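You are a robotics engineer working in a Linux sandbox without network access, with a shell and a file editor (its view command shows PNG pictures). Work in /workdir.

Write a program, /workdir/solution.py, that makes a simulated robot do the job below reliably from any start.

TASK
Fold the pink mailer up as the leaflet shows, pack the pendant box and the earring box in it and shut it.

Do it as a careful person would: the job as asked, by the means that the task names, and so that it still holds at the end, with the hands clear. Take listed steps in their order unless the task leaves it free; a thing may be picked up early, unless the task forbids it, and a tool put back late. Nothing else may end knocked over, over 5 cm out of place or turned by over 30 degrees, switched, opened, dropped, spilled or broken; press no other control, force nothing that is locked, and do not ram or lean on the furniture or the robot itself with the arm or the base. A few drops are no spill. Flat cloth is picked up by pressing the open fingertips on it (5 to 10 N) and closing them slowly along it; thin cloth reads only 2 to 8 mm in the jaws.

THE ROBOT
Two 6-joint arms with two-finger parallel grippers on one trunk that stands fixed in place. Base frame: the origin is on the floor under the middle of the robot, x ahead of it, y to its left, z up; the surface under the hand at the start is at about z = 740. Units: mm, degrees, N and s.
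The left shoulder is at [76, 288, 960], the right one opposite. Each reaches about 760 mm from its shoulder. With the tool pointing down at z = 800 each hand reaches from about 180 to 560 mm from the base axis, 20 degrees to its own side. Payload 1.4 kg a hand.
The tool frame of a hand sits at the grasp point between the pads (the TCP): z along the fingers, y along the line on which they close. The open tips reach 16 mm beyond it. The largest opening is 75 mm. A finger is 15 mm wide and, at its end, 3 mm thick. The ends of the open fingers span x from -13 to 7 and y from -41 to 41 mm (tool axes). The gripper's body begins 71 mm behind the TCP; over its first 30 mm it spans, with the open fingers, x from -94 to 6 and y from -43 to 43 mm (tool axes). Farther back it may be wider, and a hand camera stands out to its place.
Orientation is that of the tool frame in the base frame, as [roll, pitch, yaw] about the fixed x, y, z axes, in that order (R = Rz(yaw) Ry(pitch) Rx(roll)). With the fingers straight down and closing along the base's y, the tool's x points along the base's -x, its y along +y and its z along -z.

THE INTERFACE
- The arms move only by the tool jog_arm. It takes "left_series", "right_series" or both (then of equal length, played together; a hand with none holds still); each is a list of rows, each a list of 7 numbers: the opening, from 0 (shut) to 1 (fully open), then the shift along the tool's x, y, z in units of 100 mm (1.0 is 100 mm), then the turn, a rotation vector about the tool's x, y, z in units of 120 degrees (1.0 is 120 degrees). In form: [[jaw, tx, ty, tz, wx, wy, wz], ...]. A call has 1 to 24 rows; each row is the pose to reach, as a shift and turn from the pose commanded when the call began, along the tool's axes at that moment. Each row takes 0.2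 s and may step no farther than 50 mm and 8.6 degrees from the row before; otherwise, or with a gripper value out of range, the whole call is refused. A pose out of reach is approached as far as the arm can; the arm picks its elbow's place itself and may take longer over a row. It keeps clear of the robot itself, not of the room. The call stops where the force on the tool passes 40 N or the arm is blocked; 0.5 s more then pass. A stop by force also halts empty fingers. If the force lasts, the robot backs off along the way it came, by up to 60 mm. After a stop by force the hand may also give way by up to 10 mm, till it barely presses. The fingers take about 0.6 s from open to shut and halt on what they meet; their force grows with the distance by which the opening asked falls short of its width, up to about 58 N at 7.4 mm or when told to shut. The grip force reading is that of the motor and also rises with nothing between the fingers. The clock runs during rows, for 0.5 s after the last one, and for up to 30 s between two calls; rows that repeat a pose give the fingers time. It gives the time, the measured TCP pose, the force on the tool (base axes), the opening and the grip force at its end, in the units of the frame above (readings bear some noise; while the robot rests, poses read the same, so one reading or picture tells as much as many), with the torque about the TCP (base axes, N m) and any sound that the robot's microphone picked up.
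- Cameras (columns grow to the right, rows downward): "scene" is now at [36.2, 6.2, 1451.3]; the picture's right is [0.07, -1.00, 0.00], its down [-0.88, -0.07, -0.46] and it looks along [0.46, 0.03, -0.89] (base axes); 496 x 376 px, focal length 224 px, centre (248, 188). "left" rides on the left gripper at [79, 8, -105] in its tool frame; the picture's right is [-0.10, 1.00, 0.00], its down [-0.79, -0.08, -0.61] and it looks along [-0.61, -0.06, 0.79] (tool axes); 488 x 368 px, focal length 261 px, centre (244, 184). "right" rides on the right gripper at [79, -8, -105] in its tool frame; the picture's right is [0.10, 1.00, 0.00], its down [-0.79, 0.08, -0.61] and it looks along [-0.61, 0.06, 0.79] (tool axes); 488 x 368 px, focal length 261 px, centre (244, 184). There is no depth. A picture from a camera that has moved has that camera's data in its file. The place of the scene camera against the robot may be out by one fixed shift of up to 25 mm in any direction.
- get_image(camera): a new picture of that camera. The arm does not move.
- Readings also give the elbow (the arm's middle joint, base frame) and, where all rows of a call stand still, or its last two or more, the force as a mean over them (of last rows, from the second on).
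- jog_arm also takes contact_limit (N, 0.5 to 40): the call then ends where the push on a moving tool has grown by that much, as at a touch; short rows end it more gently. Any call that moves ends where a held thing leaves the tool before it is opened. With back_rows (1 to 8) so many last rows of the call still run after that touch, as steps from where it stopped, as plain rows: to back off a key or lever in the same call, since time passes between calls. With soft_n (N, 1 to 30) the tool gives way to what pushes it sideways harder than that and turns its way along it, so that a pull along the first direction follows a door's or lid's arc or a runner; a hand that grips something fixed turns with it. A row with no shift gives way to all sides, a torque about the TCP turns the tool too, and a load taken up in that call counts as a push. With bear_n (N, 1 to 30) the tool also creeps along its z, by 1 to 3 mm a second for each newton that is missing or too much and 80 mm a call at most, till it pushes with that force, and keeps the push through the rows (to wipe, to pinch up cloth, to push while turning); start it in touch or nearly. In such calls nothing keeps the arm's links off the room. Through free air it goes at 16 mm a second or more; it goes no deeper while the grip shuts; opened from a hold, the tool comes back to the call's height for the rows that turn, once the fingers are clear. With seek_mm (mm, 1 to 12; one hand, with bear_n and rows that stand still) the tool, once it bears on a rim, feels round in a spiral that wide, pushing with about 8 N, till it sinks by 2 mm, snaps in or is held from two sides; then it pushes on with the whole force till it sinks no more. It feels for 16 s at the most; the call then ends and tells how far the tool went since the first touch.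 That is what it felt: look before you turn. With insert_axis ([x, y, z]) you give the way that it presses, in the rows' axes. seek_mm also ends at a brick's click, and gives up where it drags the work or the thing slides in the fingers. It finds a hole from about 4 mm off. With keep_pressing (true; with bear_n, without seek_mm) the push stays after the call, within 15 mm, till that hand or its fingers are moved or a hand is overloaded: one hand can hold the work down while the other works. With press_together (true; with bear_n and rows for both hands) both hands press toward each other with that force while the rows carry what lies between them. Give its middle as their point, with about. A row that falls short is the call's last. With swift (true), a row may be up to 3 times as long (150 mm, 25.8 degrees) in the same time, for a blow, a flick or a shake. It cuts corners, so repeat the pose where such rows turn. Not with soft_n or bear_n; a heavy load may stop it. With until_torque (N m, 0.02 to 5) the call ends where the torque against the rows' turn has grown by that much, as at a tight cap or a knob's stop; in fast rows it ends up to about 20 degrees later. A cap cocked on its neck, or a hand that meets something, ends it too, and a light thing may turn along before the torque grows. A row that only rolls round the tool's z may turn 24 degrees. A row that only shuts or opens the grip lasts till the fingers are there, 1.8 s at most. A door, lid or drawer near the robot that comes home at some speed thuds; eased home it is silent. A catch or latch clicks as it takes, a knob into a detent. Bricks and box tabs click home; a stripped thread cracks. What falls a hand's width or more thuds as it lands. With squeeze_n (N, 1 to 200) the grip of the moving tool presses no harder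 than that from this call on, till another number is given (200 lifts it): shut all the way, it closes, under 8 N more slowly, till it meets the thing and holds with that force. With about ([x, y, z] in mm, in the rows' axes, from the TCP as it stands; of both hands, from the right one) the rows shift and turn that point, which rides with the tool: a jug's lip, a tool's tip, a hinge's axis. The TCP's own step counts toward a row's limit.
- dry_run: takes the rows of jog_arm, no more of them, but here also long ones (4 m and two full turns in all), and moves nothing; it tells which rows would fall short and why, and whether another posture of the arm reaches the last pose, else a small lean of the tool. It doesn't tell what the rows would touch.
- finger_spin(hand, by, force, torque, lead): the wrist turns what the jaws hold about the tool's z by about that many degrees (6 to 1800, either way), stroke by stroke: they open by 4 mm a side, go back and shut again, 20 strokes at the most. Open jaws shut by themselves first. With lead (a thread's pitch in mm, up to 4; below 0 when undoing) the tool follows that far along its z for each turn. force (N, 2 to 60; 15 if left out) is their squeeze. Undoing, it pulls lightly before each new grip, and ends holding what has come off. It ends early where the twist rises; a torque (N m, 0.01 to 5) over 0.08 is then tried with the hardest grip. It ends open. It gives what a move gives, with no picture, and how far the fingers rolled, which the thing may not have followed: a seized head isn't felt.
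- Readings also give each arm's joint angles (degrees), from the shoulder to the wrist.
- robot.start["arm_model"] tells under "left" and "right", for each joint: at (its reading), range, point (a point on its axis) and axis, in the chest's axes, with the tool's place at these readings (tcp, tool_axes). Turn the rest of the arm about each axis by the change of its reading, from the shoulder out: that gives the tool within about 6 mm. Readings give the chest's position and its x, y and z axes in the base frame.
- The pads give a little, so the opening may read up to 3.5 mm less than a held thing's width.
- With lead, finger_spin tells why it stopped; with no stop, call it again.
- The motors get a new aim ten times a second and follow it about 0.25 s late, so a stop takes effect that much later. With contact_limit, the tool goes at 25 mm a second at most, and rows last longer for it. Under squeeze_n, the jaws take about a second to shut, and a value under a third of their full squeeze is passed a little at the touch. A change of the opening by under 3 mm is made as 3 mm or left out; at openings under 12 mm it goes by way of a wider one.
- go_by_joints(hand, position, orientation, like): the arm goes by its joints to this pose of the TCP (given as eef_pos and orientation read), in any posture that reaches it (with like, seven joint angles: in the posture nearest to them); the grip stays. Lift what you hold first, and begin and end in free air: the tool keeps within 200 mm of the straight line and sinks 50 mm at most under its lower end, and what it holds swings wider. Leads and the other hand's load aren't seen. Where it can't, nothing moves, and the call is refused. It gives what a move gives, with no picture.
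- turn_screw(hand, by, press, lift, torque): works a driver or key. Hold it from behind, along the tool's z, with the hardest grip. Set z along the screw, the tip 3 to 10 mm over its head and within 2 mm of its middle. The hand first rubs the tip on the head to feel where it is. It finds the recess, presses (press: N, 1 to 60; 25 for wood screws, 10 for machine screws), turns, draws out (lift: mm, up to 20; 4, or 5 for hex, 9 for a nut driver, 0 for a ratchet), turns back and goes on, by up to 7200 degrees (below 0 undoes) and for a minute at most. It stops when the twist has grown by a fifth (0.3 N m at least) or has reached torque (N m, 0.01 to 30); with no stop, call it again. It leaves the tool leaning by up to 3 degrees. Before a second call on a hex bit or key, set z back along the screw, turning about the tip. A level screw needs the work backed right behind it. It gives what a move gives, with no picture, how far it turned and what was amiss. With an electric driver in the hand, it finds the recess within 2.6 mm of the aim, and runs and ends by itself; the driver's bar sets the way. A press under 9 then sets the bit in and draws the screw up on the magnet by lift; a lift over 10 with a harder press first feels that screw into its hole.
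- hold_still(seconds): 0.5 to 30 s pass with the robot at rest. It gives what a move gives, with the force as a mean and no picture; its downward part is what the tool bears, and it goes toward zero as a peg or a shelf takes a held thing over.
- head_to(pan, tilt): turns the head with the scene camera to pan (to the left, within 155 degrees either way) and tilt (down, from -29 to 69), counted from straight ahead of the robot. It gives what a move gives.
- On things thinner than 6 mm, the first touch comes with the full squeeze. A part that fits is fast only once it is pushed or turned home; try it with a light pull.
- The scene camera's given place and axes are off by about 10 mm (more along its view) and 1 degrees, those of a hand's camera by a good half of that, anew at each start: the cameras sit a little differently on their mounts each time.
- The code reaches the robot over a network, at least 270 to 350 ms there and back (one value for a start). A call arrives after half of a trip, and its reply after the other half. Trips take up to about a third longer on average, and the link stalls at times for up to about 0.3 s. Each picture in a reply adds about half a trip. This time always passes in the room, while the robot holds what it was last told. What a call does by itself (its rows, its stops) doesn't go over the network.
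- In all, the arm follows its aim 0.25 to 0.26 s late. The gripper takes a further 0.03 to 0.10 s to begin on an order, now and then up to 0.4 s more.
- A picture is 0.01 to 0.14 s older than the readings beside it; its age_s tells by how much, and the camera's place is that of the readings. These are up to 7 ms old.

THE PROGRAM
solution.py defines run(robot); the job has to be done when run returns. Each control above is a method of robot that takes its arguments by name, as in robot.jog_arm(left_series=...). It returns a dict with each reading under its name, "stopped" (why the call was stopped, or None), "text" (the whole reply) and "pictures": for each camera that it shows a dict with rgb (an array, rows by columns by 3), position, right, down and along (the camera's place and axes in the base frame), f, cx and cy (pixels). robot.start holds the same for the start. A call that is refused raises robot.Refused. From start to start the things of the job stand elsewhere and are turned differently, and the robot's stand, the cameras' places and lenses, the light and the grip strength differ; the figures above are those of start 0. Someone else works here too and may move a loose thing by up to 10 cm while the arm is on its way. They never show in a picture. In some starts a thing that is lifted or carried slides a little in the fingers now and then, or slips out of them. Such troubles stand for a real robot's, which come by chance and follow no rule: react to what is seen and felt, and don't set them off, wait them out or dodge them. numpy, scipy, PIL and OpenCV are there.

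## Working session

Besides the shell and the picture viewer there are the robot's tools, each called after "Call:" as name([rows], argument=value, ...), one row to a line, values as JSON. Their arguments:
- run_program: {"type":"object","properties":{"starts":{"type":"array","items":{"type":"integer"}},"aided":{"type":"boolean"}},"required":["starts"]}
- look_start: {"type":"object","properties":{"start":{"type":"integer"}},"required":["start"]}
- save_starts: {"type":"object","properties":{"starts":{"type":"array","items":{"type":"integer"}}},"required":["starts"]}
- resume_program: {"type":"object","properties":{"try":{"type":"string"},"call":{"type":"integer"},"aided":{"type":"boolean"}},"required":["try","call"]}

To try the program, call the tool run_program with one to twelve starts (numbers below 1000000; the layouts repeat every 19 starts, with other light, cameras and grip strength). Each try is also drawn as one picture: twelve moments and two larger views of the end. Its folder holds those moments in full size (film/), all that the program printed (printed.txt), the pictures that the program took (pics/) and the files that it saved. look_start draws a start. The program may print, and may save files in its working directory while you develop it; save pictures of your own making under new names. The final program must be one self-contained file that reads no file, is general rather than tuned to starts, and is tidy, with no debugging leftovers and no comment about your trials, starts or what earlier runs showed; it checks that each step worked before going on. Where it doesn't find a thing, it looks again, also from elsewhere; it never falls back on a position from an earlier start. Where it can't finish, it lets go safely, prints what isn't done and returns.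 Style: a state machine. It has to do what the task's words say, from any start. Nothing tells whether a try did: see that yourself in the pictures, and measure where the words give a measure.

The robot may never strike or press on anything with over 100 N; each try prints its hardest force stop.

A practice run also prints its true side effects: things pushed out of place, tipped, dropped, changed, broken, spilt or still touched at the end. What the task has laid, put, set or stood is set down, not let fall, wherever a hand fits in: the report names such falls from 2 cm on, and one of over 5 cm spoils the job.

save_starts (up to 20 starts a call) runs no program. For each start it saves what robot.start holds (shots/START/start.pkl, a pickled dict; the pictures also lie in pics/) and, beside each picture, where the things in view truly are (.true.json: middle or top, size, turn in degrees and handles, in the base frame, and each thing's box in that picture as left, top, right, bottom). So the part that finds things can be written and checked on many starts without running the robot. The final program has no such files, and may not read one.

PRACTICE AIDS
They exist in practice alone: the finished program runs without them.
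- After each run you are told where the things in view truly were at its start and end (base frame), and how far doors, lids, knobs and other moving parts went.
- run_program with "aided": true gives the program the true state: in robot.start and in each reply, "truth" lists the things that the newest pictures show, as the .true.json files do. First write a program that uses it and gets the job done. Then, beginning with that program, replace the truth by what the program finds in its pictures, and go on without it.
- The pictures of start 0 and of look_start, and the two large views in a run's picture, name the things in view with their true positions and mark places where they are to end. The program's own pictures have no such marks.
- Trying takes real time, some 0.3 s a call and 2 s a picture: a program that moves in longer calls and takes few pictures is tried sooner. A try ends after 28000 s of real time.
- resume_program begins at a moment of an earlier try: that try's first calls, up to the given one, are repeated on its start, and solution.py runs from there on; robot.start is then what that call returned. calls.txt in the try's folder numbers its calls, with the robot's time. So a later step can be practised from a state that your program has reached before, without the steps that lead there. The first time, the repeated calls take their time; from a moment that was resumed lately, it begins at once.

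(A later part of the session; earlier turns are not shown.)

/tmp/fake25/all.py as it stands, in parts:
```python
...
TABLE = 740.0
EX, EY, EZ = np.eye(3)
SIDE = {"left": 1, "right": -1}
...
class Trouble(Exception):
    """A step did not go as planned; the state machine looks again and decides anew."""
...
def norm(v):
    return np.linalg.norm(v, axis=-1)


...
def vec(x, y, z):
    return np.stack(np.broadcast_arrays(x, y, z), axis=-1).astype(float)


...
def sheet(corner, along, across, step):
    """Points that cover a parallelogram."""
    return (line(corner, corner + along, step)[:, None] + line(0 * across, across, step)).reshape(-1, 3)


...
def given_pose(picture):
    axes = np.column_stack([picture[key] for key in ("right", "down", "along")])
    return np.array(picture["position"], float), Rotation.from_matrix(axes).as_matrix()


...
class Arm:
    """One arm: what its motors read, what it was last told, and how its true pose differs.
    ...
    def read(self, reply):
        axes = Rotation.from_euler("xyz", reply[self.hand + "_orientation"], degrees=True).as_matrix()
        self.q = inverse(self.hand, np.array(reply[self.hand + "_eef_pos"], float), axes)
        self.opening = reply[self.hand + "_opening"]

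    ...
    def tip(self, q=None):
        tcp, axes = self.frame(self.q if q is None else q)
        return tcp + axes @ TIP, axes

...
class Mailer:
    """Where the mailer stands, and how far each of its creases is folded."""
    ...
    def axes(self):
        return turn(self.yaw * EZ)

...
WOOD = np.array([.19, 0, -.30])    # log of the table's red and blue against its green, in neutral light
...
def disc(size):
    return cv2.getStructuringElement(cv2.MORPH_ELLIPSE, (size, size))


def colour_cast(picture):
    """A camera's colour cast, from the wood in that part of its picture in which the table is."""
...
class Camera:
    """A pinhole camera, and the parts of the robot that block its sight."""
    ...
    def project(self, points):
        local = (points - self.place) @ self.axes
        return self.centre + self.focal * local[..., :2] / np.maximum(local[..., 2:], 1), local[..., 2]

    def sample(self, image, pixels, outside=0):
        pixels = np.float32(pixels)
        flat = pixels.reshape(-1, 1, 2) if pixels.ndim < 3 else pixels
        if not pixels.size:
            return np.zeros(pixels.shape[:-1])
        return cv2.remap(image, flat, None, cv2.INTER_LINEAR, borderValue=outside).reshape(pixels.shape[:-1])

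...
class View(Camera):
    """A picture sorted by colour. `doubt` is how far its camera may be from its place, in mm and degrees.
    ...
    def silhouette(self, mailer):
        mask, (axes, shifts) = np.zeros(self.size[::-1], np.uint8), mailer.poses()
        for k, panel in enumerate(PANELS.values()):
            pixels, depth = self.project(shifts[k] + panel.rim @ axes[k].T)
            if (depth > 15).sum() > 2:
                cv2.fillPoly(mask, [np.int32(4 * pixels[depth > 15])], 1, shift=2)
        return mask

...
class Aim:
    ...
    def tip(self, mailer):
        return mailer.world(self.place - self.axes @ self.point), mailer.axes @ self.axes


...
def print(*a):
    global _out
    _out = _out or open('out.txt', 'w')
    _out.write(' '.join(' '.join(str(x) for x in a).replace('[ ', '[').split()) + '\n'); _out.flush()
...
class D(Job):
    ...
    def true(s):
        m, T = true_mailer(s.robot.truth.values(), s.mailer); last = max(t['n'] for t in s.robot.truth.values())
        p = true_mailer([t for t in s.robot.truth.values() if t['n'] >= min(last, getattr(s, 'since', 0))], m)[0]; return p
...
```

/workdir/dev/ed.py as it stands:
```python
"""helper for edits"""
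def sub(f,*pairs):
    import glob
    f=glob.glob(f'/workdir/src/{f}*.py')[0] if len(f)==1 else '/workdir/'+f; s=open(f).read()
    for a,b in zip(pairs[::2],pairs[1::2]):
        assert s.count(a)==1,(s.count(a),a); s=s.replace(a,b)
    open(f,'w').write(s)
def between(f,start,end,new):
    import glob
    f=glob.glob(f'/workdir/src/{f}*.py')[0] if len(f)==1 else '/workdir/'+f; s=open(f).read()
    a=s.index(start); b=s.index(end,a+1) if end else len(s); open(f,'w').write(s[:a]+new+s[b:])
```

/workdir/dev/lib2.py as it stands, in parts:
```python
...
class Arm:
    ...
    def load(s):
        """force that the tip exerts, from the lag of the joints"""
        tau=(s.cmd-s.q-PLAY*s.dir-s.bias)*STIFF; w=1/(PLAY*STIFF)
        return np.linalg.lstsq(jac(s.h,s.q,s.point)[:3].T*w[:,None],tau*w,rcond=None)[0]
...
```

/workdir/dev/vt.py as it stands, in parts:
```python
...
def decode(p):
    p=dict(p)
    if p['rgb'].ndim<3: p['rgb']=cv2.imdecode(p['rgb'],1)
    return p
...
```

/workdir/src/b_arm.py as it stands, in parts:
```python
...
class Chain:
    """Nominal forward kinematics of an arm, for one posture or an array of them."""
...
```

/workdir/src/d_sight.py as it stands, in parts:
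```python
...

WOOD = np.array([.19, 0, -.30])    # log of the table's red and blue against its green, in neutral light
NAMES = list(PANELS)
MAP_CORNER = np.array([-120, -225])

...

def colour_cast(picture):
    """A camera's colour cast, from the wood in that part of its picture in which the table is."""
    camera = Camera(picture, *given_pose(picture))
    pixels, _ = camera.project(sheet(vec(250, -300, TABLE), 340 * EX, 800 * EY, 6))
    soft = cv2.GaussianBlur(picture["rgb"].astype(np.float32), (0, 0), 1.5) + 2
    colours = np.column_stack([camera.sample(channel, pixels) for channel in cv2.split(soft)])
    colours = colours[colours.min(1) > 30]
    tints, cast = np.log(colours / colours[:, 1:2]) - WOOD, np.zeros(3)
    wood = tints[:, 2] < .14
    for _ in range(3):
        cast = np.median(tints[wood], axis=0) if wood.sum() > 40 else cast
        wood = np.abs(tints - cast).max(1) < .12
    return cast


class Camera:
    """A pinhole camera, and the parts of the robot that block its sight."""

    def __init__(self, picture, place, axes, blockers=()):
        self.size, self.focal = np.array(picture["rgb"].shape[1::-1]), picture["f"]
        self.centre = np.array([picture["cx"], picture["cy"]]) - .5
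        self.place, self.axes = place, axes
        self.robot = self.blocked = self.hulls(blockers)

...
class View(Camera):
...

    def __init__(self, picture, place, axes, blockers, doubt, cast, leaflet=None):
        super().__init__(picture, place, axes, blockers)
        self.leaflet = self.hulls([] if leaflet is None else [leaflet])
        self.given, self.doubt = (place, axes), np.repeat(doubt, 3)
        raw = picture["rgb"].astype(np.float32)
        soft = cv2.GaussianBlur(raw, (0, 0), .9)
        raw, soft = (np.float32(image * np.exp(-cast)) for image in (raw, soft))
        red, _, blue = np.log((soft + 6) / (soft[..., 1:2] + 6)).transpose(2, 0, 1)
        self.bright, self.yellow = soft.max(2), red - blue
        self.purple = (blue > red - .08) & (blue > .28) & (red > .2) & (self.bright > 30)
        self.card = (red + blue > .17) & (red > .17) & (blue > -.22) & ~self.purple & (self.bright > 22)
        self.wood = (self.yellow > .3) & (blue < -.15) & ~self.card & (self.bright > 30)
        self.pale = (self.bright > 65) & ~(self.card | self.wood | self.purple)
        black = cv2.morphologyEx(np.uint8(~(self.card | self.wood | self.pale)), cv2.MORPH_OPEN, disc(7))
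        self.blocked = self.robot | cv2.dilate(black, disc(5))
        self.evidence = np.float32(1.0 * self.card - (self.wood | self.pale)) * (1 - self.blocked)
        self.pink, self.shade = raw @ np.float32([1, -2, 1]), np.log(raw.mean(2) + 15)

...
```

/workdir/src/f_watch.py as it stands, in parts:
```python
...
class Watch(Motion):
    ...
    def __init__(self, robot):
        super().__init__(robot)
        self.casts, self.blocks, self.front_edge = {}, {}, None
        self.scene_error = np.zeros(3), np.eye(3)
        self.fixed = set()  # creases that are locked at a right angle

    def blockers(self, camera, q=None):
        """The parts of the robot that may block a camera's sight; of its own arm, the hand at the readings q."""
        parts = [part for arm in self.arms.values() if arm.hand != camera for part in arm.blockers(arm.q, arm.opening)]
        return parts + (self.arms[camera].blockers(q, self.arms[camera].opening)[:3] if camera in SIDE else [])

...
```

```bash
cd /workdir; sed -n '/^24 /,/^27 /p' runs/129_start39/out.txt | cut -c1-170; echo; sed -n '/^27 /,/^29 /p' runs/129_start40/out.txt | cut -c1-170; echo; sed -n '/^3[5-9] /,$p' runs/129_start25/out.txt | cut -c1-150; grep -h -A3 "pack the" runs/129_start{22,34,35,36,37,38}/out.txt | grep plan; cat > /tmp/t.py <<'P'
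import glob,sys,json,cv2,pickle,numpy as np
exec(''.join(open(f).read() for f in sorted(glob.glob('/workdir/src/[a-d]_*.py'))))
np.set_printoptions(precision=2,suppress=True,linewidth=200)
f='/workdir/runs/129_start33/pics/005_scene'
p=json.load(open(f+'.json')); p['rgb']=cv2.imread(f+'.png')[...,::-1].copy(); print({k:v for k,v in p.items() if k!='rgb'}.keys())
c=colour_cast(p); print(c)
v=View(p,*given_pose(p),[],(1,1),c)
im=p['rgb'][...,::-1].copy(); m=im.copy(); m[v.card]=(255,0,255); m[v.wood]=(0,255,255); m[v.pale]=255
cv2.imwrite('/workdir/v/a.png',cv2.resize(np.hstack([im[40:280,60:400],m[40:280,60:400]]),None,fx=1.6,fy=1.6))
P
python3 /tmp/t.py
```

```text
24 pack the pendant box [call 408 t 1069 cpu 95]
box pendant box [488.9 -203.2 -16.5 8. ] true [488.9 -203.4 757. ] 164.0 0 local [ 67.8 -311.2 17. ]
plan r cost [0 0 0 4 13] lean 32 to 180 cam -180
box pendant box [487.6 -204.5 -16.5 8. ] true [488.9 -203.4 757. ] 164.0 0 local [ 66.5 -312.5 17. ]
grip r 50.9
25 put the pendant box in [call 421 t 1100 cpu 96]
glance 0.058/50 at [419. 108. 0.] off [-11.6 -4.9 1.1]
!! ['put_box', 'glance', 'glance']
Could not put the pendant box in: the mailer is not where it was.
relocate 0.037/7 at [419. 108. 0.] off [-14.9 -4.8 1.6]
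look 0.000/57 at [428. 113. 2.] off [0. 1.1 0.6] L=-3(-1) lw=-4
26 put the pendant box in [call 428 t 1117 cpu 98]
glance 0.086/48 at [428. 113. 2.] off [-18.9 -8. 10.9]
!! ['put_box', 'glance', 'glance']
Could not put the pendant box in: the mailer is not where it was.
relocate 0.039/6 at [428. 113. 2.] off [-18.9 -8. 10.9]
look 0.000/56 at [447. 121. -7.] off [0.1 0.4 1.5] L=-3 lw=-4
27 hold the left wall [call 434 t 1127 cpu 99]

27 pack the earring box [call 447 t 1144 cpu 92]
box earring box [447.8 -198.2 -127.2 8. ] true [447.6 -197.6 757. ] -38.0 0 local [ 30.3 -312.8 17. ]
plan r cost [0 0 0 3 15] lean 32 to 180 cam -180
box earring box [451.1 -200.1 51.3 8. ] true [447.6 -197.6 757. ] -38.0 0 local [ 33.6 -314.7 17. ]
grip r 47.2
28 put the earring box in [call 461 t 1170 cpu 93]
glance 0.057/33 at [422. 115. -1.] off [3.1 1.6 -0.8]
!! ['put_box', 'glance', 'glance']
Could not put the earring box in: the mailer is not where it was.
relocate 0.000/13 at [422. 115. -1.] off [3.1 1.6 -0.8]
look 0.067/51 at [421. 113. 0.] off [2. -0.6 0.5] lw=-2
!! ['inspect', 'look', 'look']
Could not see how the mailer stands: the mailer does not look as expected.
relocate 0.000/11 at [421. 113. 0.] off [2. -0.6 0.5]
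look 0.034/45 0.000/34 at [421. 114. -0.] off [2.1 0.5 -0.3] tf=29(0) lw=-3
29 put the earring box in [call 472 t 1189 cpu 95]

35 fold the tuck flap [call 579 t 1546 cpu 140]
plan r cost [0 2 1 1 0 0 0 0 5 10 11 1 0] lean 90 to -90 cam 0
glance 0.000/2 at [406. 115. 0.] off [-12.4 4. -1. ]
grip r 2.2
hold off left wall [10.3 -3.3 -0. ]
look 0.000/40 0.000/40 at [418. 113. 1.] off [-0.2 1.1 -0.1] L=-3 tf=58(55) lw=-3
36 fold the right lid wing [call 593 t 1585 cpu 141]
plan r cost [0 0 0 0 0 0 0 1 18 24] lean 78 to -105 cam -105
grip r 5.9
look 0.000/28 0.000/38 at [418. 112. 1.] off [-0.7 0.1 -0.6] L=-4 tf=57(52) lw=-3 rw=99(95)
37 hold the right rim [call 614 t 1628 cpu 143]
plan r cost [3] lean 52 to -90 cam 180
glance 0.010/40 at [423. 116. -0.] off [-4.5 -0.5 3.5]
38 fold the left lid wing [call 627 t 1653 cpu 144]
plan l cost [0 0 0 0 0 0 0 1 4 8] lean 38 to 105 cam -75
glance 0.000/32 at [426. 116. -1.] off [-1. -0.8 2.5]
grip l 6.8
look 0.001/33 0.000/28 at [428. 117. -3.] off [2.9 -1.4 -0.6] L=-1 tf=49 lw=97 rw=99(95)
39 hold the left wall [call 648 t 1695 cpu 146]
plan l cost [12] lean 40 to 180 cam -180
grip l 8.7
40 fold the tuck flap [call 659 t 1718 cpu 146]
plan r cost [0 0 0 0 0 0 1 1 2 2 2 0 0] lean 90 to -90 cam 0
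glance 0.001/15 at [428. 114. -3.] off [2.6 -2.7 -0.3]
grip r 1.9
hold off left wall [3.1 6.8 0.2]
look 0.000/34 0.000/24 at [431. 124. -1.] off [-1.1 2.6 0.3] L=-3 tf=57 lw=97 rw=99
41 hold the right rim [call 673 t 1752 cpu 148]
plan r cost [4] lean 52 to -90 cam 180
42 lower the lid [call 686 t 1777 cpu 148]
plan l cost [0 0 0 0 0] lean 24 to 100 cam -179
lag 0.2
look 0.000/35 0.000/36 at [433. 123. -2.] off [0.1 0.1 -0.1] L=44 tf=57 lw=97 rw=99(95)
43 tuck the flap in [call 696 t 1801 cpu 151]
plan l cost [0 0 0 0 0 0 0 0 0 0 0] lean 30 to 125 cam 82
look 0.000/31 0.000/31 at [434. 124. -2.] off [1.1 -0.6 -0.4] L=87(92) tf=87 lw=97 rw=99(95)
44 press the lid shut [call 719 t 1855 cpu 153]
plan l cost [0 0 0 0 0] lean 12 to -160 cam 180
lag -2.5
look 0.000/30 0.000/28 at [435. 124. -2.] off [1.6 -0.8 -0.1] L=88(91) tf=86 lw=97 rw=99(95)
45 let go [call 729 t 1877 cpu 156]
look 0.000/28 0.000/27 at [434. 127. -3.] off [1.2 2.6 -1.5] L=85(91) tf=93(88) lw=97 rw=99(95)
46 stand clear [call 737 t 1893 cpu 157]
The mailer is folded, packed and shut.
END cpu 157 wall 1243 calls 738
plan r cost [0 0 0 2 13] lean 32 to 180 cam -180
plan r cost [0 0 0 2 15] lean 32 to 180 cam -180
plan l cost [1] lean 30 to 180 cam -180
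plan r cost [0 0 0 3 13] lean 32 to 180 cam -180
plan r cost [0 0 0 3 15] lean 32 to 180 cam -180
plan l cost [1] lean 30 to 180 cam -180
plan r cost [0 0 0 3 14] lean 32 to 180 cam -180
plan r cost [0 0 0 3 15] lean 32 to 180 cam -180
plan l cost [1] lean 30 to 180 cam -180
plan r cost [0 0 0 2 13] lean 32 to 180 cam -180
plan r cost [0 0 0 2 15] lean 32 to 180 cam -180
plan l cost [1] lean 30 to 180 cam -180
plan r cost [0 0 0 4 13] lean 32 to 180 cam -180
plan r cost [0 0 0 3 15] lean 32 to 180 cam -180
plan l cost [2] lean 30 to 180 cam -180
plan r cost [0 0 0 2 13] lean 32 to 180 cam -180
plan r cost [0 0 0 3 15] lean 32 to 180 cam -180
plan l cost [1] lean 30 to 180 cam -180
dict_keys(['position', 'right', 'down', 'along', 'f', 'cx', 'cy', 'age_s'])
[-0.14  0.    0.19]
```

View /workdir/v/a.png

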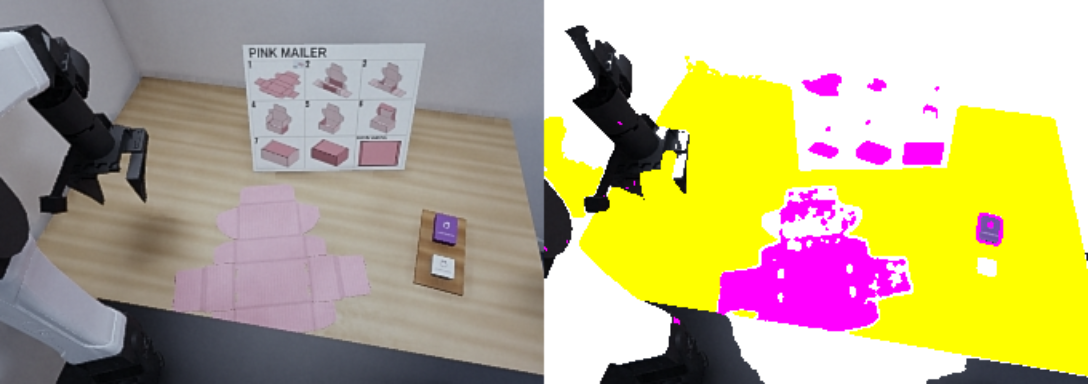

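```bash
cd /workdir; cat dev/mis.py | head -20; ls runs/129_start39/pics | grep png | awk -F_ '$1>=420 && $1<=432' | tr '\n' ' '; ls runs/129_start40/pics | grep png | awk -F_ '$1>=460 && $1<=472' | tr '\n' ' '; python3 dev/mis.py 129.40:461:470 129.39:421:426
```

```text
"""mis.py run.start from to: misfit of logged pictures against the model logged with the next picture"""
exec(open('/workdir/dev/vt.py').read())
ims=[]
for spec in sys.argv[1:]:
    r,a,b=spec.split(':'); r=r.split('.'); run=glob.glob(f'/workdir/runs/{int(r[0]):03d}_'+(f'start{r[1]}' if r[1:] else '*'))[0]
    log=pickle.load(open(run+'/log.pkl','rb')); d=pickle.load(open(sorted(glob.glob(run+'/mark_*.pkl'),key=lambda f:int(f.split('_')[-1][:-4]))[-1],'rb'))
    arms={}
    for h,v in d['_arms'].items(): arms[h]=Arm.__new__(Arm); arms[h].__dict__.update(v)
    for k,(n,cam,p,st,truth,m) in enumerate(log):
        if not int(a)<=n<=int(b): continue
        m=Mailer(*log[min(k+1,len(log)-1)][5]); p=decode(p)
        bl=[x for h in SIDE if h!=cam for x in arms[h].blockers(*st[h][:2])]
        if cam in SIDE: v=View(p,*arms[cam].camera(st[cam][0]),bl+arms[cam].blockers(*st[cam][:2])[:3],(1,.25),d['casts'][cam],d['things'].get('leaflet'))
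        else: pl,ax=given_pose(p); v=View(p,pl+d['scene_error'][0],ax@d['scene_error'][1],bl,(3,.2),d['casts'][cam],d['things'].get('leaflet'))
        refine(m,[v],{})
        im=draw(v,m,p['rgb']); wrong,missed,mask=v.mismatch(m); im[wrong]=(0,0,255); im[missed]=(255,0,0)
        cv2.putText(im,f'{r} {n} {cam} %.3f'%v.misfit(m)[0],(5,16),0,.55,(0,255,255),1); ims.append(im)
montage(ims[:9],c=min(3,len(ims)),size=(488,368))
421_left.png 423_left.png 425_left.png 462_left.png 470_right.png 
```

View /workdir/v/a.png

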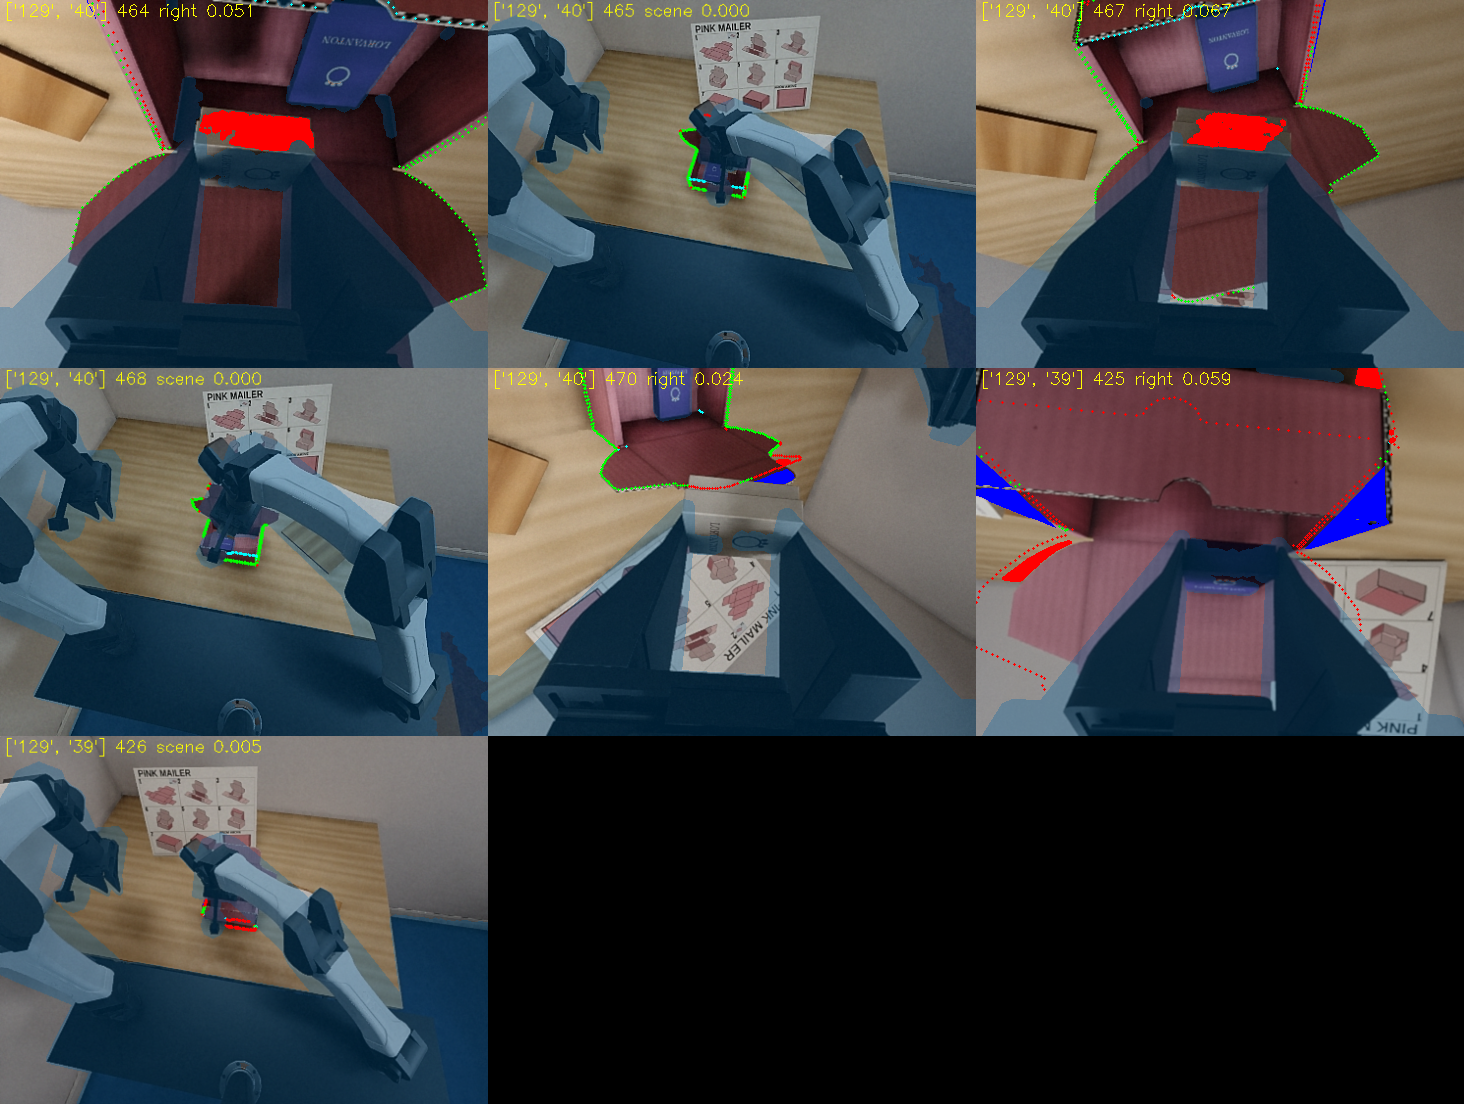

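```bash
cd /workdir; sed -n '418,428p' runs/129_start39/calls.txt | cut -c1-200; cat > /tmp/t.py <<'P'
exec(open('/workdir/dev/vt.py').read())
np.set_printoptions(precision=1,suppress=True,linewidth=200)
for run,a,b in (('129_start39',410,433),('129_start38',425,440)):
  for n,cam,p,st,truth,m in pickle.load(open(f'/workdir/runs/{run}/log.pkl','rb')):
    if a<=n<=b: c=Chain('right',st['right'][0]); print(run,n,cam,st['right'][0],c.tcp,c.axes[:,2],st['right'][1:])
P
python3 /tmp/t.py | cut -c1-200; sed -n 118,184p src/b_arm.py
```

```text
418 1092.8 s jog_arm
419 1094.5 s jog_arm
420 1097.3 s jog_arm
421 1099.6 s jog_arm
422 1105.9 s jog_arm
423 1111.3 s jog_arm
424 1113.0 s jog_arm
425 1113.4 s get_image
426 1114.1 s get_image
427 1117.2 s jog_arm
428 1117.6 s get_image
129_start39 415 right [ 32.   26.4 100.7  46.3 110.7 -93.1] [ 448.4 -174.7  883.8] [ 0.3 -0.2 -0.9] (24.7, array([ 0.5, -0.1,  0.3, -0.6,  1.7,  4.1,  7.5, -5.5,  3.3,  0. ,  0. ,  0.6, -3.8, -1.5,  5
129_start39 417 right [  3.   37.3  94.   37.1  58.3 -70.7] [ 493.3 -225.1  817.6] [ 0.1  0.5 -0.8] (74.6, array([ 0.5, -0.1,  0.3, -0.6,  1.7,  4.1,  7.5, -5.5,  3.3,  0. ,  0. ,  0.6, -3.8, -1.5,  5
129_start39 425 right [ 53.6  66.6  33.2  60.1 112.6  45.5] [424.2 135.9 846.2] [ 0.5  0.  -0.9] (50.9, array([ 0.5, -0.1,  0.3, -0.6,  1.7,  4.1,  7.5, -5.5,  3.3,  0. ,  0. ,  0.6, -3.8, -1.5,  5.4,
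129_start39 426 scene [ 53.6  66.6  33.2  60.1 112.6  45.5] [424.2 135.9 846.2] [ 0.5  0.  -0.9] (50.9, array([ 0.5, -0.1,  0.3, -0.6,  1.7,  4.1,  7.5, -5.5,  3.3,  0. ,  0. ,  0.6, -3.8, -1.5,  5.4,
129_start39 428 right [ 62.5  45.4  59.   57.7 119.   24. ] [344.7 106.9 913.4] [ 0.6  0.  -0.8] (50.9, array([ 0.5, -0.1,  0.3, -0.6,  1.7,  4.1,  7.5, -5.5,  3.3,  0. ,  0. ,  0.6, -3.8, -1.5,  5.4,
129_start39 431 right [ 53.4  71.3  24.1  64.1 112.   43.6] [429.1 140.3 845.6] [ 0.5  0.  -0.9] (50.9, array([ 0.5, -0.1,  0.3, -0.6,  1.7,  4.1,  7.5, -5.5,  3.3,  0. ,  0. ,  0.6, -3.8, -1.5,  5.4,
129_start39 432 scene [ 53.4  71.3  24.1  64.1 112.   43.6] [429.1 140.3 845.6] [ 0.5  0.  -0.9] (50.9, array([ 0.5, -0.1,  0.3, -0.6,  1.7,  4.1,  7.5, -5.5,  3.3,  0. ,  0. ,  0.6, -3.8, -1.5,  5.4,
129_start38 432 right [ 54.   64.   39.2  56.8 114.   48.7] [421.6 134.  843. ] [ 0.5  0.  -0.9] (50.9, array([ 0.7, -0.7, -0.2, -0.3,  1.1,  1.2,  2.2,  5.9, -9.2, -0.8, -0.2,  0.1, -3.6,  0.6,  1.9,
    `errors` holds the joints' offsets (0:6), the shift and turn of the camera on its mount (6:12),
    those of the whole arm (12:18), and how much more than FLEX the big and small joints sag (18:20).
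    """

    def __init__(self, hand, start):
        self.hand, self.errors = hand, np.zeros(20)
        self.read(start)
        chain, (place, axes) = Chain(hand, self.q), given_pose(start["pictures"][hand])
        self.mount = chain.axes.T @ (place - chain.tcp), chain.axes.T @ axes
        self.jaw = self.asked = min(self.opening, OPEN)  # the opening that is planned, and the one last sent
        self.drift = np.zeros(6)
        self.load, self.squeeze = 0.0, None  # the radius of what the fingers carry, and how hard they hold it
        self.halt()

    def read(self, reply):
        axes = Rotation.from_euler("xyz", reply[self.hand + "_orientation"], degrees=True).as_matrix()
        self.q = inverse(self.hand, np.array(reply[self.hand + "_eef_pos"], float), axes)
        self.opening = reply[self.hand + "_opening"]

    def halt(self):
        """After a stop, the robot's command is where the arm stands."""
        self.command, self.target = self.q.copy(), self.q.copy()
        self.trim, self.push, self.adrift = np.zeros(6), np.zeros(6), False

    def fall_short(self, before, last, distance):
        """The call has ended so far short of its last command."""
        self.halt()
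        length = norm(Chain(self.hand, last).tcp - Chain(self.hand, before).tcp)
        self.command, self.adrift = last + (before - last) * min(distance / (length + .1), 1), True

    def resume(self):
        """The robot may change its command as the jaws let go. In free air, that shows as an unexplained lag."""
        expected = self.q + PLAY * self.drift
        changed = self.adrift and (np.abs(self.command - expected - self.trim) > 2 * PLAY + .25).any()
        if changed:
            self.command, self.trim = expected, np.zeros(6)
        self.adrift = False
        return changed

    def sag(self, q, errors):
        return errors[:6] + FLEX * (1 + np.repeat(errors[18:], 3)) * Chain(self.hand, q).weight()

    def frame(self, q, errors=None):
        """True place and axes of the tool at the readings q."""
        errors = self.errors if errors is None else errors
        chain, tilt = Chain(self.hand, q + self.sag(q, errors)), turn(errors[15:18])
        return PIVOT + (chain.tcp - PIVOT) @ tilt.T + errors[12:15], tilt @ chain.axes

    def tip(self, q=None):
        tcp, axes = self.frame(self.q if q is None else q)
        return tcp + axes @ TIP, axes

    def strained(self):
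        """The readings at which the free arm would stand as it now does under its load."""
        return self.q - FLEX * STIFFNESS * (self.command - self.q - PLAY * self.drift - self.trim)

    def camera(self, q, errors=None):
        errors = self.errors if errors is None else errors
        tcp, axes = self.frame(q, errors)
        return tcp + axes @ (self.mount[0] + errors[6:9]), axes @ turn(errors[9:12]) @ self.mount[1]

    def posture(self, tip, axes):
        """The readings at which the fingertips truly have this pose."""
        tilt = turn(self.errors[15:18])
        q = inverse(self.hand, PIVOT + (tip - axes @ TIP - PIVOT - self.errors[12:15]) @ tilt, tilt.T @ axes)
        return q - self.sag(q - self.errors[:6], self.errors)
```

```bash
cd /workdir; cat > /tmp/t.py <<'P'
exec(open('/workdir/dev/vt.py').read())
np.set_printoptions(precision=1,suppress=True,linewidth=200)
ims=[]
for run,ns in (('129_start39',(417,425,428,461,465)),('129_start38',(432,))):
  d=pickle.load(open(f'/workdir/runs/{run}/mark_25.pkl','rb')); arm=Arm.__new__(Arm); arm.__dict__.update(d['_arms']['right'])
  for n,cam,p,st,truth,m in pickle.load(open(f'/workdir/runs/{run}/log.pkl','rb')):
    if cam=='right' and 'pendant box' in (truth or {}) and 410<n<470 and n>=ns[0] and (run[-1]=='9' or n<435):
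        t=truth['pendant box']; tip,ax=arm.tip(st['right'][0]); print(run,n,t['n'],(np.array(t['centre'])+np.r_[d['gauge'][:2],0]-tip)@ax,t.get('tilt'))
    if n in ns and cam=='right': ims.append(cv2.resize(decode(p)['rgb'][...,::-1],None,fx=.7,fy=.7))
cv2.imwrite('/workdir/v/a.png',np.vstack([np.hstack(ims[i:i+2]) for i in (0,2)][:2]) if len(ims)==4 else np.hstack(ims[:2]+ims[2:3]+ims[-1:]))
P
python3 /tmp/t.py | cut -c1-200
```

```text
(no output)
```

View /workdir/v/a.png

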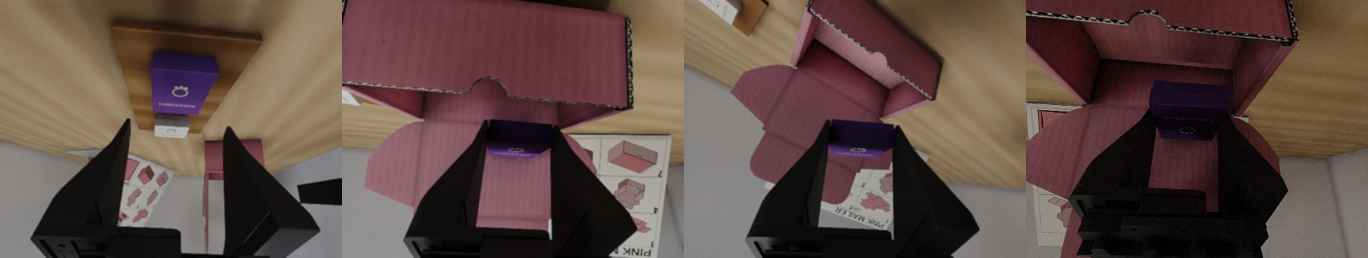

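```bash
cd /workdir; cat > dev/cargo.py <<'P'
exec(open('/workdir/dev/vt.py').read())
np.set_printoptions(precision=1,suppress=True,linewidth=200)
for run in sorted(glob.glob('/workdir/runs/12[79]_*')):
  try: d=pickle.load(open(f'{run}/mark_24.pkl','rb'))
  except Exception: continue
  arm=Arm.__new__(Arm); arm.__dict__.update(d['_arms']['right'])
  for n,cam,p,st,truth,m in pickle.load(open(f'{run}/log.pkl','rb')):
    if cam=='right' and 45<st['right'][1]<52:
        tip,ax=arm.tip(st['right'][0])
        for t in (truth.values() if isinstance(truth,dict) else truth or []):
            if t['name'].endswith('box') and t['centre'][2]>790: print(run[14:],n,t['name'][:4],(np.array(t['centre'])+np.r_[d['gauge'][:2],0]-tip)@ax,t.get('tilt'),st['right'][1])
P
python3 dev/cargo.py | cut -c1-200
```

```text
127_start23 445 pend [-0.3  1.2 -2.6] 0 51.0
127_start23 475 earr [ 6.5  0.5 -5.7] 0 46.9
127_start24 472 pend [ 0.2  0.1 -1.9] 0 51.0
127_start24 498 earr [-0.1  0.4 -2.7] 1 47.1
127_start25 440 pend [-2.2  2.  -2.7] 1 51.1
127_start26 464 pend [ 1.9 -3.6 -1.9] 1 50.8
127_start26 498 earr [ 1.3 -3.8 -1.8] 1 47.0
127_start29 471 pend [-4.4  2.1 -0.2] 0 51.1
127_start29 498 earr [-1.   3.3 -2.1] 1 47.2
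127_start31 468 pend [ 0.  -1.1 -0.7] 1 51.1
127_start31 494 earr [ 0.3 -0.7 -2.3] 1 47.2
127_start32 429 pend [-3.1  3.1 -2.2] 0 50.9
127_start32 464 earr [ 0.9  3.8 -2.3] 1 47.0
129_start22 433 pend [ 0.5  1.2 -2.9] 1 51.0
129_start22 462 earr [ 0.1  0.7 -2.3] 0 47.1
129_start25 523 pend [-0.1  0.5  2.2] 7 50.8
129_start25 556 earr [ 1.9  0.1 -0.2] 7 47.1
129_start34 416 pend [ 2.8  0.8 -7.1] 1 51.0
129_start34 447 earr [ 1.3 -0.1 -5.7] 1 47.1
129_start35 455 pend [-0.1  2.9 -2.1] 0 51.0
129_start35 485 earr [ 4.5  2.8 -7.2] 0 47.0
129_start36 429 pend [ 1.4  2.6 -3.3] 1 51.1
129_start36 462 earr [-2.8  4.9 -0.1] 0 46.9
129_start37 440 pend [-1.2 -0.3 -1.3] 1 50.9
129_start37 467 earr [ 4.7 -0.5 -4.6] 0 46.9
129_start38 432 pend [-2.1 -0.6 -3.4] 1 50.9
129_start38 459 earr [ 7.3  0.  -9. ] 0 47.0
129_start39 425 pend [-25.7  -0.2  13.3] 4 50.9
129_start39 428 pend [-26.8  -1.4  15.5] 17 50.9
129_start39 431 pend [-25.2   0.2  14.4] 5 50.9
129_start39 434 pend [-25.4  -1.6  16.8] 17 50.9
129_start39 447 pend [-26.9  -2.9  14.2] 9 50.9
129_start39 454 pend [-25.7   0.1  13.4] 5 50.9
129_start39 459 pend [-28.7  -2.5  14.5] 51 50.9
129_start39 461 pend [-26.4  -1.6  14.3] 17 50.9
129_start39 464 pend [-27.1  -1.1  14.6] 17 50.9
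129_start39 466 pend [-28.1  -0.8  14.5] 51 50.9
129_start40 433 pend [1.9 0.6 0.2] 1 51.1
129_start40 464 earr [ 6.   1.2 -5.6] 0 47.2
129_start40 467 earr [ 4.8 -0.2 -4.4] 18 47.2
129_start40 470 earr [ 5.8  1.1 -5. ] 49 47.2
129_start40 472 earr [ 5.9  1.6 -4.9] 40 47.2
129_start40 476 earr [ 6.9  1.1 -6.2] 1 47.2
129_start40 479 earr [ 6.7  0.  -5. ] 17 47.2
129_start40 482 earr [ 6.6  1.5 -5.1] 1 47.2
129_start40 487 earr [ 5.9  0.9 -2. ] 22 46.8
129_start40 489 earr [ 5.4  0.8 -3. ] 48 46.8
129_start40 492 earr [ 7.   1.5 -2.3] 4 46.8
129_start40 495 earr [ 6.1  1.2 -1.3] 17 46.8
```

```bash
cd /workdir; python3 - <<'P'
exec(open('dev/ed.py').read())
between('d','def colour_cast(picture):','class Camera:','''def colour_balance(picture):
    """A camera's colour cast and the gain that its tints need, from the wood and the card on the table."""
    camera = Camera(picture, *given_pose(picture))
    pixels, _ = camera.project(sheet(vec(250, -150, TABLE), 330 * EX, 600 * EY, 6))
    soft = cv2.GaussianBlur(picture["rgb"].astype(np.float32), (0, 0), 1.5) + 2
    colours = np.column_stack([camera.sample(channel, pixels) for channel in cv2.split(soft)])
    colours = colours[(colours.min(1) > 30) & (colours[:, 0] > 80)]
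    if len(colours) < 100:
        raise Trouble("a camera does not show the table")
    tints = np.log(colours / colours[:, 1:2])
    blue, pink = tints[:, 2], tints.sum(1)
    wood = np.median(tints[blue <= np.percentile(blue, 30)], axis=0)
    card = np.median(tints[pink >= np.percentile(pink, 20)], axis=0) * 0 + np.median(tints[pink >= np.percentile(pink, 80)], axis=0)
    for _ in range(3):
        near = norm(card - wood) / 3 + .01
        wood, card = (np.median(tints[norm(tints - tint) <= max(near, norm(tints - tint).min())], axis=0)
                      for tint in (wood, card))
    gain = np.clip((PINK - WOOD).sum() / max((card - wood).sum(), .01), 1, 1.8)
    return wood - WOOD / gain, gain


'''.replace(''' np.median(tints[pink >= np.percentile(pink, 20)], axis=0) * 0 +''',''))
sub('d','''WOOD = np.array([.19, 0, -.30])    # log of the table's red and blue against its green, in neutral light
''','''WOOD = np.array([.19, 0, -.30])  # log of the table's red and blue against its green, in neutral light
PINK = np.array([.33, 0, .02])   # the same of the card
''','def __init__(self, picture, place, axes, blockers, doubt, cast, leaflet=None):','def __init__(self, picture, place, axes, blockers, doubt, balance, leaflet=None):',
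'''        raw = picture["rgb"].astype(np.float32)
''','''        raw, (cast, gain) = picture["rgb"].astype(np.float32), balance
''','red, _, blue = np.log(','red, _, blue = gain * np.log(','raw @ np.float32([1, -2, 1]), np.log','raw @ np.float32([gain, -2 * gain, gain]), np.log')
s=open('src/f_watch.py').read().replace('self.casts','self.balances').replace('colour_cast','colour_balance'); open('src/f_watch.py','w').write(s)
P
sed -i "s/d\['casts'\]\[cam\]/(d['balances'][cam] if 'balances' in d else (d['casts'][cam],1))/g" dev/mis.py; grep -n "casts\|colour_cast" dev/*.py | grep -v "^dev/[tcxey][0-9]" | cut -c1-140; grep -n "def restore\|STATE" dev/harness.py | cut -c1-220
cat > dev/cast.py <<'P'
import glob,sys,json,cv2,pickle,numpy as np
exec(''.join(open(f).read() for f in sorted(glob.glob('/workdir/src/[a-d]_*.py'))))
np.set_printoptions(precision=2,suppress=True,linewidth=200)
G=[]
for d in sorted(glob.glob('/workdir/shots/*'),key=lambda d:int(d.split('/')[-1])):
    st=pickle.load(open(d+'/start.pkl','rb'))
    tr=json.load(open(d+'/pics/000_scene.true.json')); tr=tr if isinstance(tr,list) else tr.get('things',tr)
    t=[x for x in tr if x['name']=='pink mailer']
    if not t: continue
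    m=Mailer(*t[0]['centre'][:2],t[0]['yaw']+90)
    arms={h:Arm(h,st) for h in SIDE}
    for cam,p in st['pictures'].items():
        bl=[x for h in SIDE for x in arms[h].blockers(arms[h].q,arms[h].opening)[:3 if h==cam else None]]
        c=Camera(p,*given_pose(p),bl); v0=View(p,*given_pose(p),bl,(1,1),(np.zeros(3),1))
        sil=v0.silhouette(m); inner=(cv2.erode(sil,disc(13 if cam=='scene' else 41))>0)&(c.robot==0)&(v0.bright>40)
        if inner.sum()<(400 if cam=='scene' else 25000): continue
        b=colour_balance(p); v=View(p,*given_pose(p),bl,(1,1),b); G.append(b[1])
        far=(cv2.dilate(sil,disc(21 if cam=='scene' else 61))==0)&(c.robot==0)
        a,f=v.card[inner].mean(),v.card[far].mean()
        if a<.96 or f>.03 or b[1]>1.3: print(d[15:],cam,b[0][[0,2]],'gain %.2f card %.2f false %.3f'%(b[1],a,f))
print(len(G),np.percentile(G,[0,25,50,75,90,100]))
P
```

```text
dev/cast.py:20:        est=colour_cast(p)[[0,2]]+WOOD[[0,2]]
dev/mis.py:13:        if cam in SIDE: v=View(p,*arms[cam].camera(st[cam][0]),bl+arms[cam].blockers(*st[cam][:2])[:3],(1,.25),(d['balances'][
dev/mis.py:14:        else: pl,ax=given_pose(p); v=View(p,pl+d['scene_error'][0],ax@d['scene_error'][1],bl,(3,.2),(d['balances'][cam] if 'ba
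50:def restore(cls, p, d):
57:    d = pickle.loads(base64.b64decode(STATE)) if STATE else None
```

Call:
save_starts(starts=[33,22,120,121,122,123,124,125,126,127,128,129,130,131,132,133,134,135,136,137])

```text
shots/33: start.pkl, pics/000_scene.true.json, pics/000_right.true.json, pics/000_left.true.json
shots/22: start.pkl, pics/000_scene.true.json, pics/000_right.true.json, pics/000_left.true.json
shots/120: start.pkl, pics/000_scene.true.json, pics/000_right.true.json, pics/000_left.true.json
shots/121: start.pkl, pics/000_scene.true.json, pics/000_right.true.json, pics/000_left.true.json
shots/122: start.pkl, pics/000_scene.true.json, pics/000_right.true.json, pics/000_left.true.json
shots/123: start.pkl, pics/000_scene.true.json, pics/000_right.true.json, pics/000_left.true.json
shots/124: start.pkl, pics/000_scene.true.json, pics/000_right.true.json, pics/000_left.true.json
shots/125: start.pkl, pics/000_scene.true.json, pics/000_right.true.json, pics/000_left.true.json
shots/126: start.pkl, pics/000_scene.true.json, pics/000_right.true.json, pics/000_left.true.json
shots/127: start.pkl, pics/000_scene.true.json, pics/000_right.true.json, pics/000_left.true.json
shots/128: start.pkl, pics/000_scene.true.json, pics/000_right.true.json, pics/000_left.true.json
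shots/129: start.pkl, pics/000_scene.true.json, pics/000_right.true.json, pics/000_left.true.json
shots/130: start.pkl, pics/000_scene.true.json, pics/000_right.true.json, pics/000_left.true.json
shots/131: start.pkl, pics/000_scene.true.json, pics/000_right.true.json, pics/000_left.true.json
shots/132: start.pkl, pics/000_scene.true.json, pics/000_right.true.json, pics/000_left.true.json
shots/133: start.pkl, pics/000_scene.true.json, pics/000_right.true.json, pics/000_left.true.json
shots/134: start.pkl, pics/000_scene.true.json, pics/000_right.true.json, pics/000_left.true.json
shots/135: start.pkl, pics/000_scene.true.json, pics/000_right.true.json, pics/000_left.true.json
shots/136: start.pkl, pics/000_scene.true.json, pics/000_right.true.json, pics/000_left.true.json
shots/137: start.pkl, pics/000_scene.true.json, pics/000_right.true.json, pics/000_left.true.json
```

```bash
cd /workdir; python3 dev/cast.py
```

```text
0 scene [-0.04  0.03] gain 1.00 card 0.95 false 0.007
0 left [0.02 0.  ] gain 1.00 card 0.99 false 0.061
1 left [-0.08 -0.02] gain 1.00 card 1.00 false 0.036
2 left [ 0.02 -0.01] gain 1.04 card 1.00 false 0.040
8 scene [-0.01  0.02] gain 1.35 card 1.00 false 0.004
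9 left [-0.01  0.08] gain 1.14 card 1.00 false 0.057
11 left [ 0.04 -0.03] gain 1.14 card 1.00 false 0.075
12 left [ 0.09 -0.07] gain 1.00 card 0.99 false 0.050
13 left [-0.05 -0.03] gain 1.00 card 0.99 false 0.052
15 left [-0.03  0.07] gain 1.00 card 1.00 false 0.055
16 left [-0.08  0.03] gain 1.00 card 1.00 false 0.082
33 scene [-0.1   0.12] gain 1.31 card 1.00 false 0.008
33 left [-0.03  0.06] gain 1.33 card 1.00 false 0.055
100 left [ 0.  -0.1] gain 1.00 card 1.00 false 0.068
102 left [ 0.02 -0.06] gain 1.16 card 0.98 false 0.061
103 left [-0.   -0.05] gain 1.00 card 1.00 false 0.053
104 left [-0.06 -0.  ] gain 1.03 card 1.00 false 0.055
106 left [ 0.08 -0.09] gain 1.00 card 1.00 false 0.036
107 scene [ 0.02 -0.02] gain 1.21 card 0.88 false 0.018
107 left [-0.05  0.  ] gain 1.18 card 0.99 false 0.057
108 left [-0.06  0.05] gain 1.16 card 1.00 false 0.056
110 left [-0.05  0.  ] gain 1.01 card 1.00 false 0.073
111 scene [0.   0.01] gain 1.00 card 0.94 false 0.006
111 left [0.   0.01] gain 1.00 card 1.00 false 0.078
113 scene [-0.04  0.02] gain 1.34 card 1.00 false 0.011
114 left [-0.    0.01] gain 1.00 card 1.00 false 0.049
115 left [-0.03  0.06] gain 1.17 card 1.00 false 0.044
123 scene [ 0.05 -0.14] gain 1.00 card 0.88 false 0.011
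124 scene [ 0.05 -0.02] gain 1.55 card 1.00 false 0.014
125 left [-0.01 -0.02] gain 1.14 card 0.99 false 0.063
126 left [-0.07  0.1 ] gain 1.00 card 0.99 false 0.077
128 left [-0.02 -0.04] gain 1.00 card 1.00 false 0.063
129 left [0.01 0.06] gain 1.00 card 1.00 false 0.056
130 left [ 0.   -0.04] gain 1.00 card 1.00 false 0.073
131 scene [-0.02  0.04] gain 1.01 card 0.91 false 0.016
131 left [-0.03  0.07] gain 1.00 card 0.98 false 0.034
132 scene [-0.05  0.01] gain 1.09 card 0.93 false 0.008
132 left [ 0.   -0.05] gain 1.09 card 0.98 false 0.031
133 left [0.04 0.02] gain 1.00 card 1.00 false 0.070
136 scene [-0.01 -0.03] gain 1.16 card 0.92 false 0.001
137 scene [-0.  0.] gain 1.32 card 0.92 false 0.016
93 [1.   1.   1.   1.12 1.2  1.55]
```

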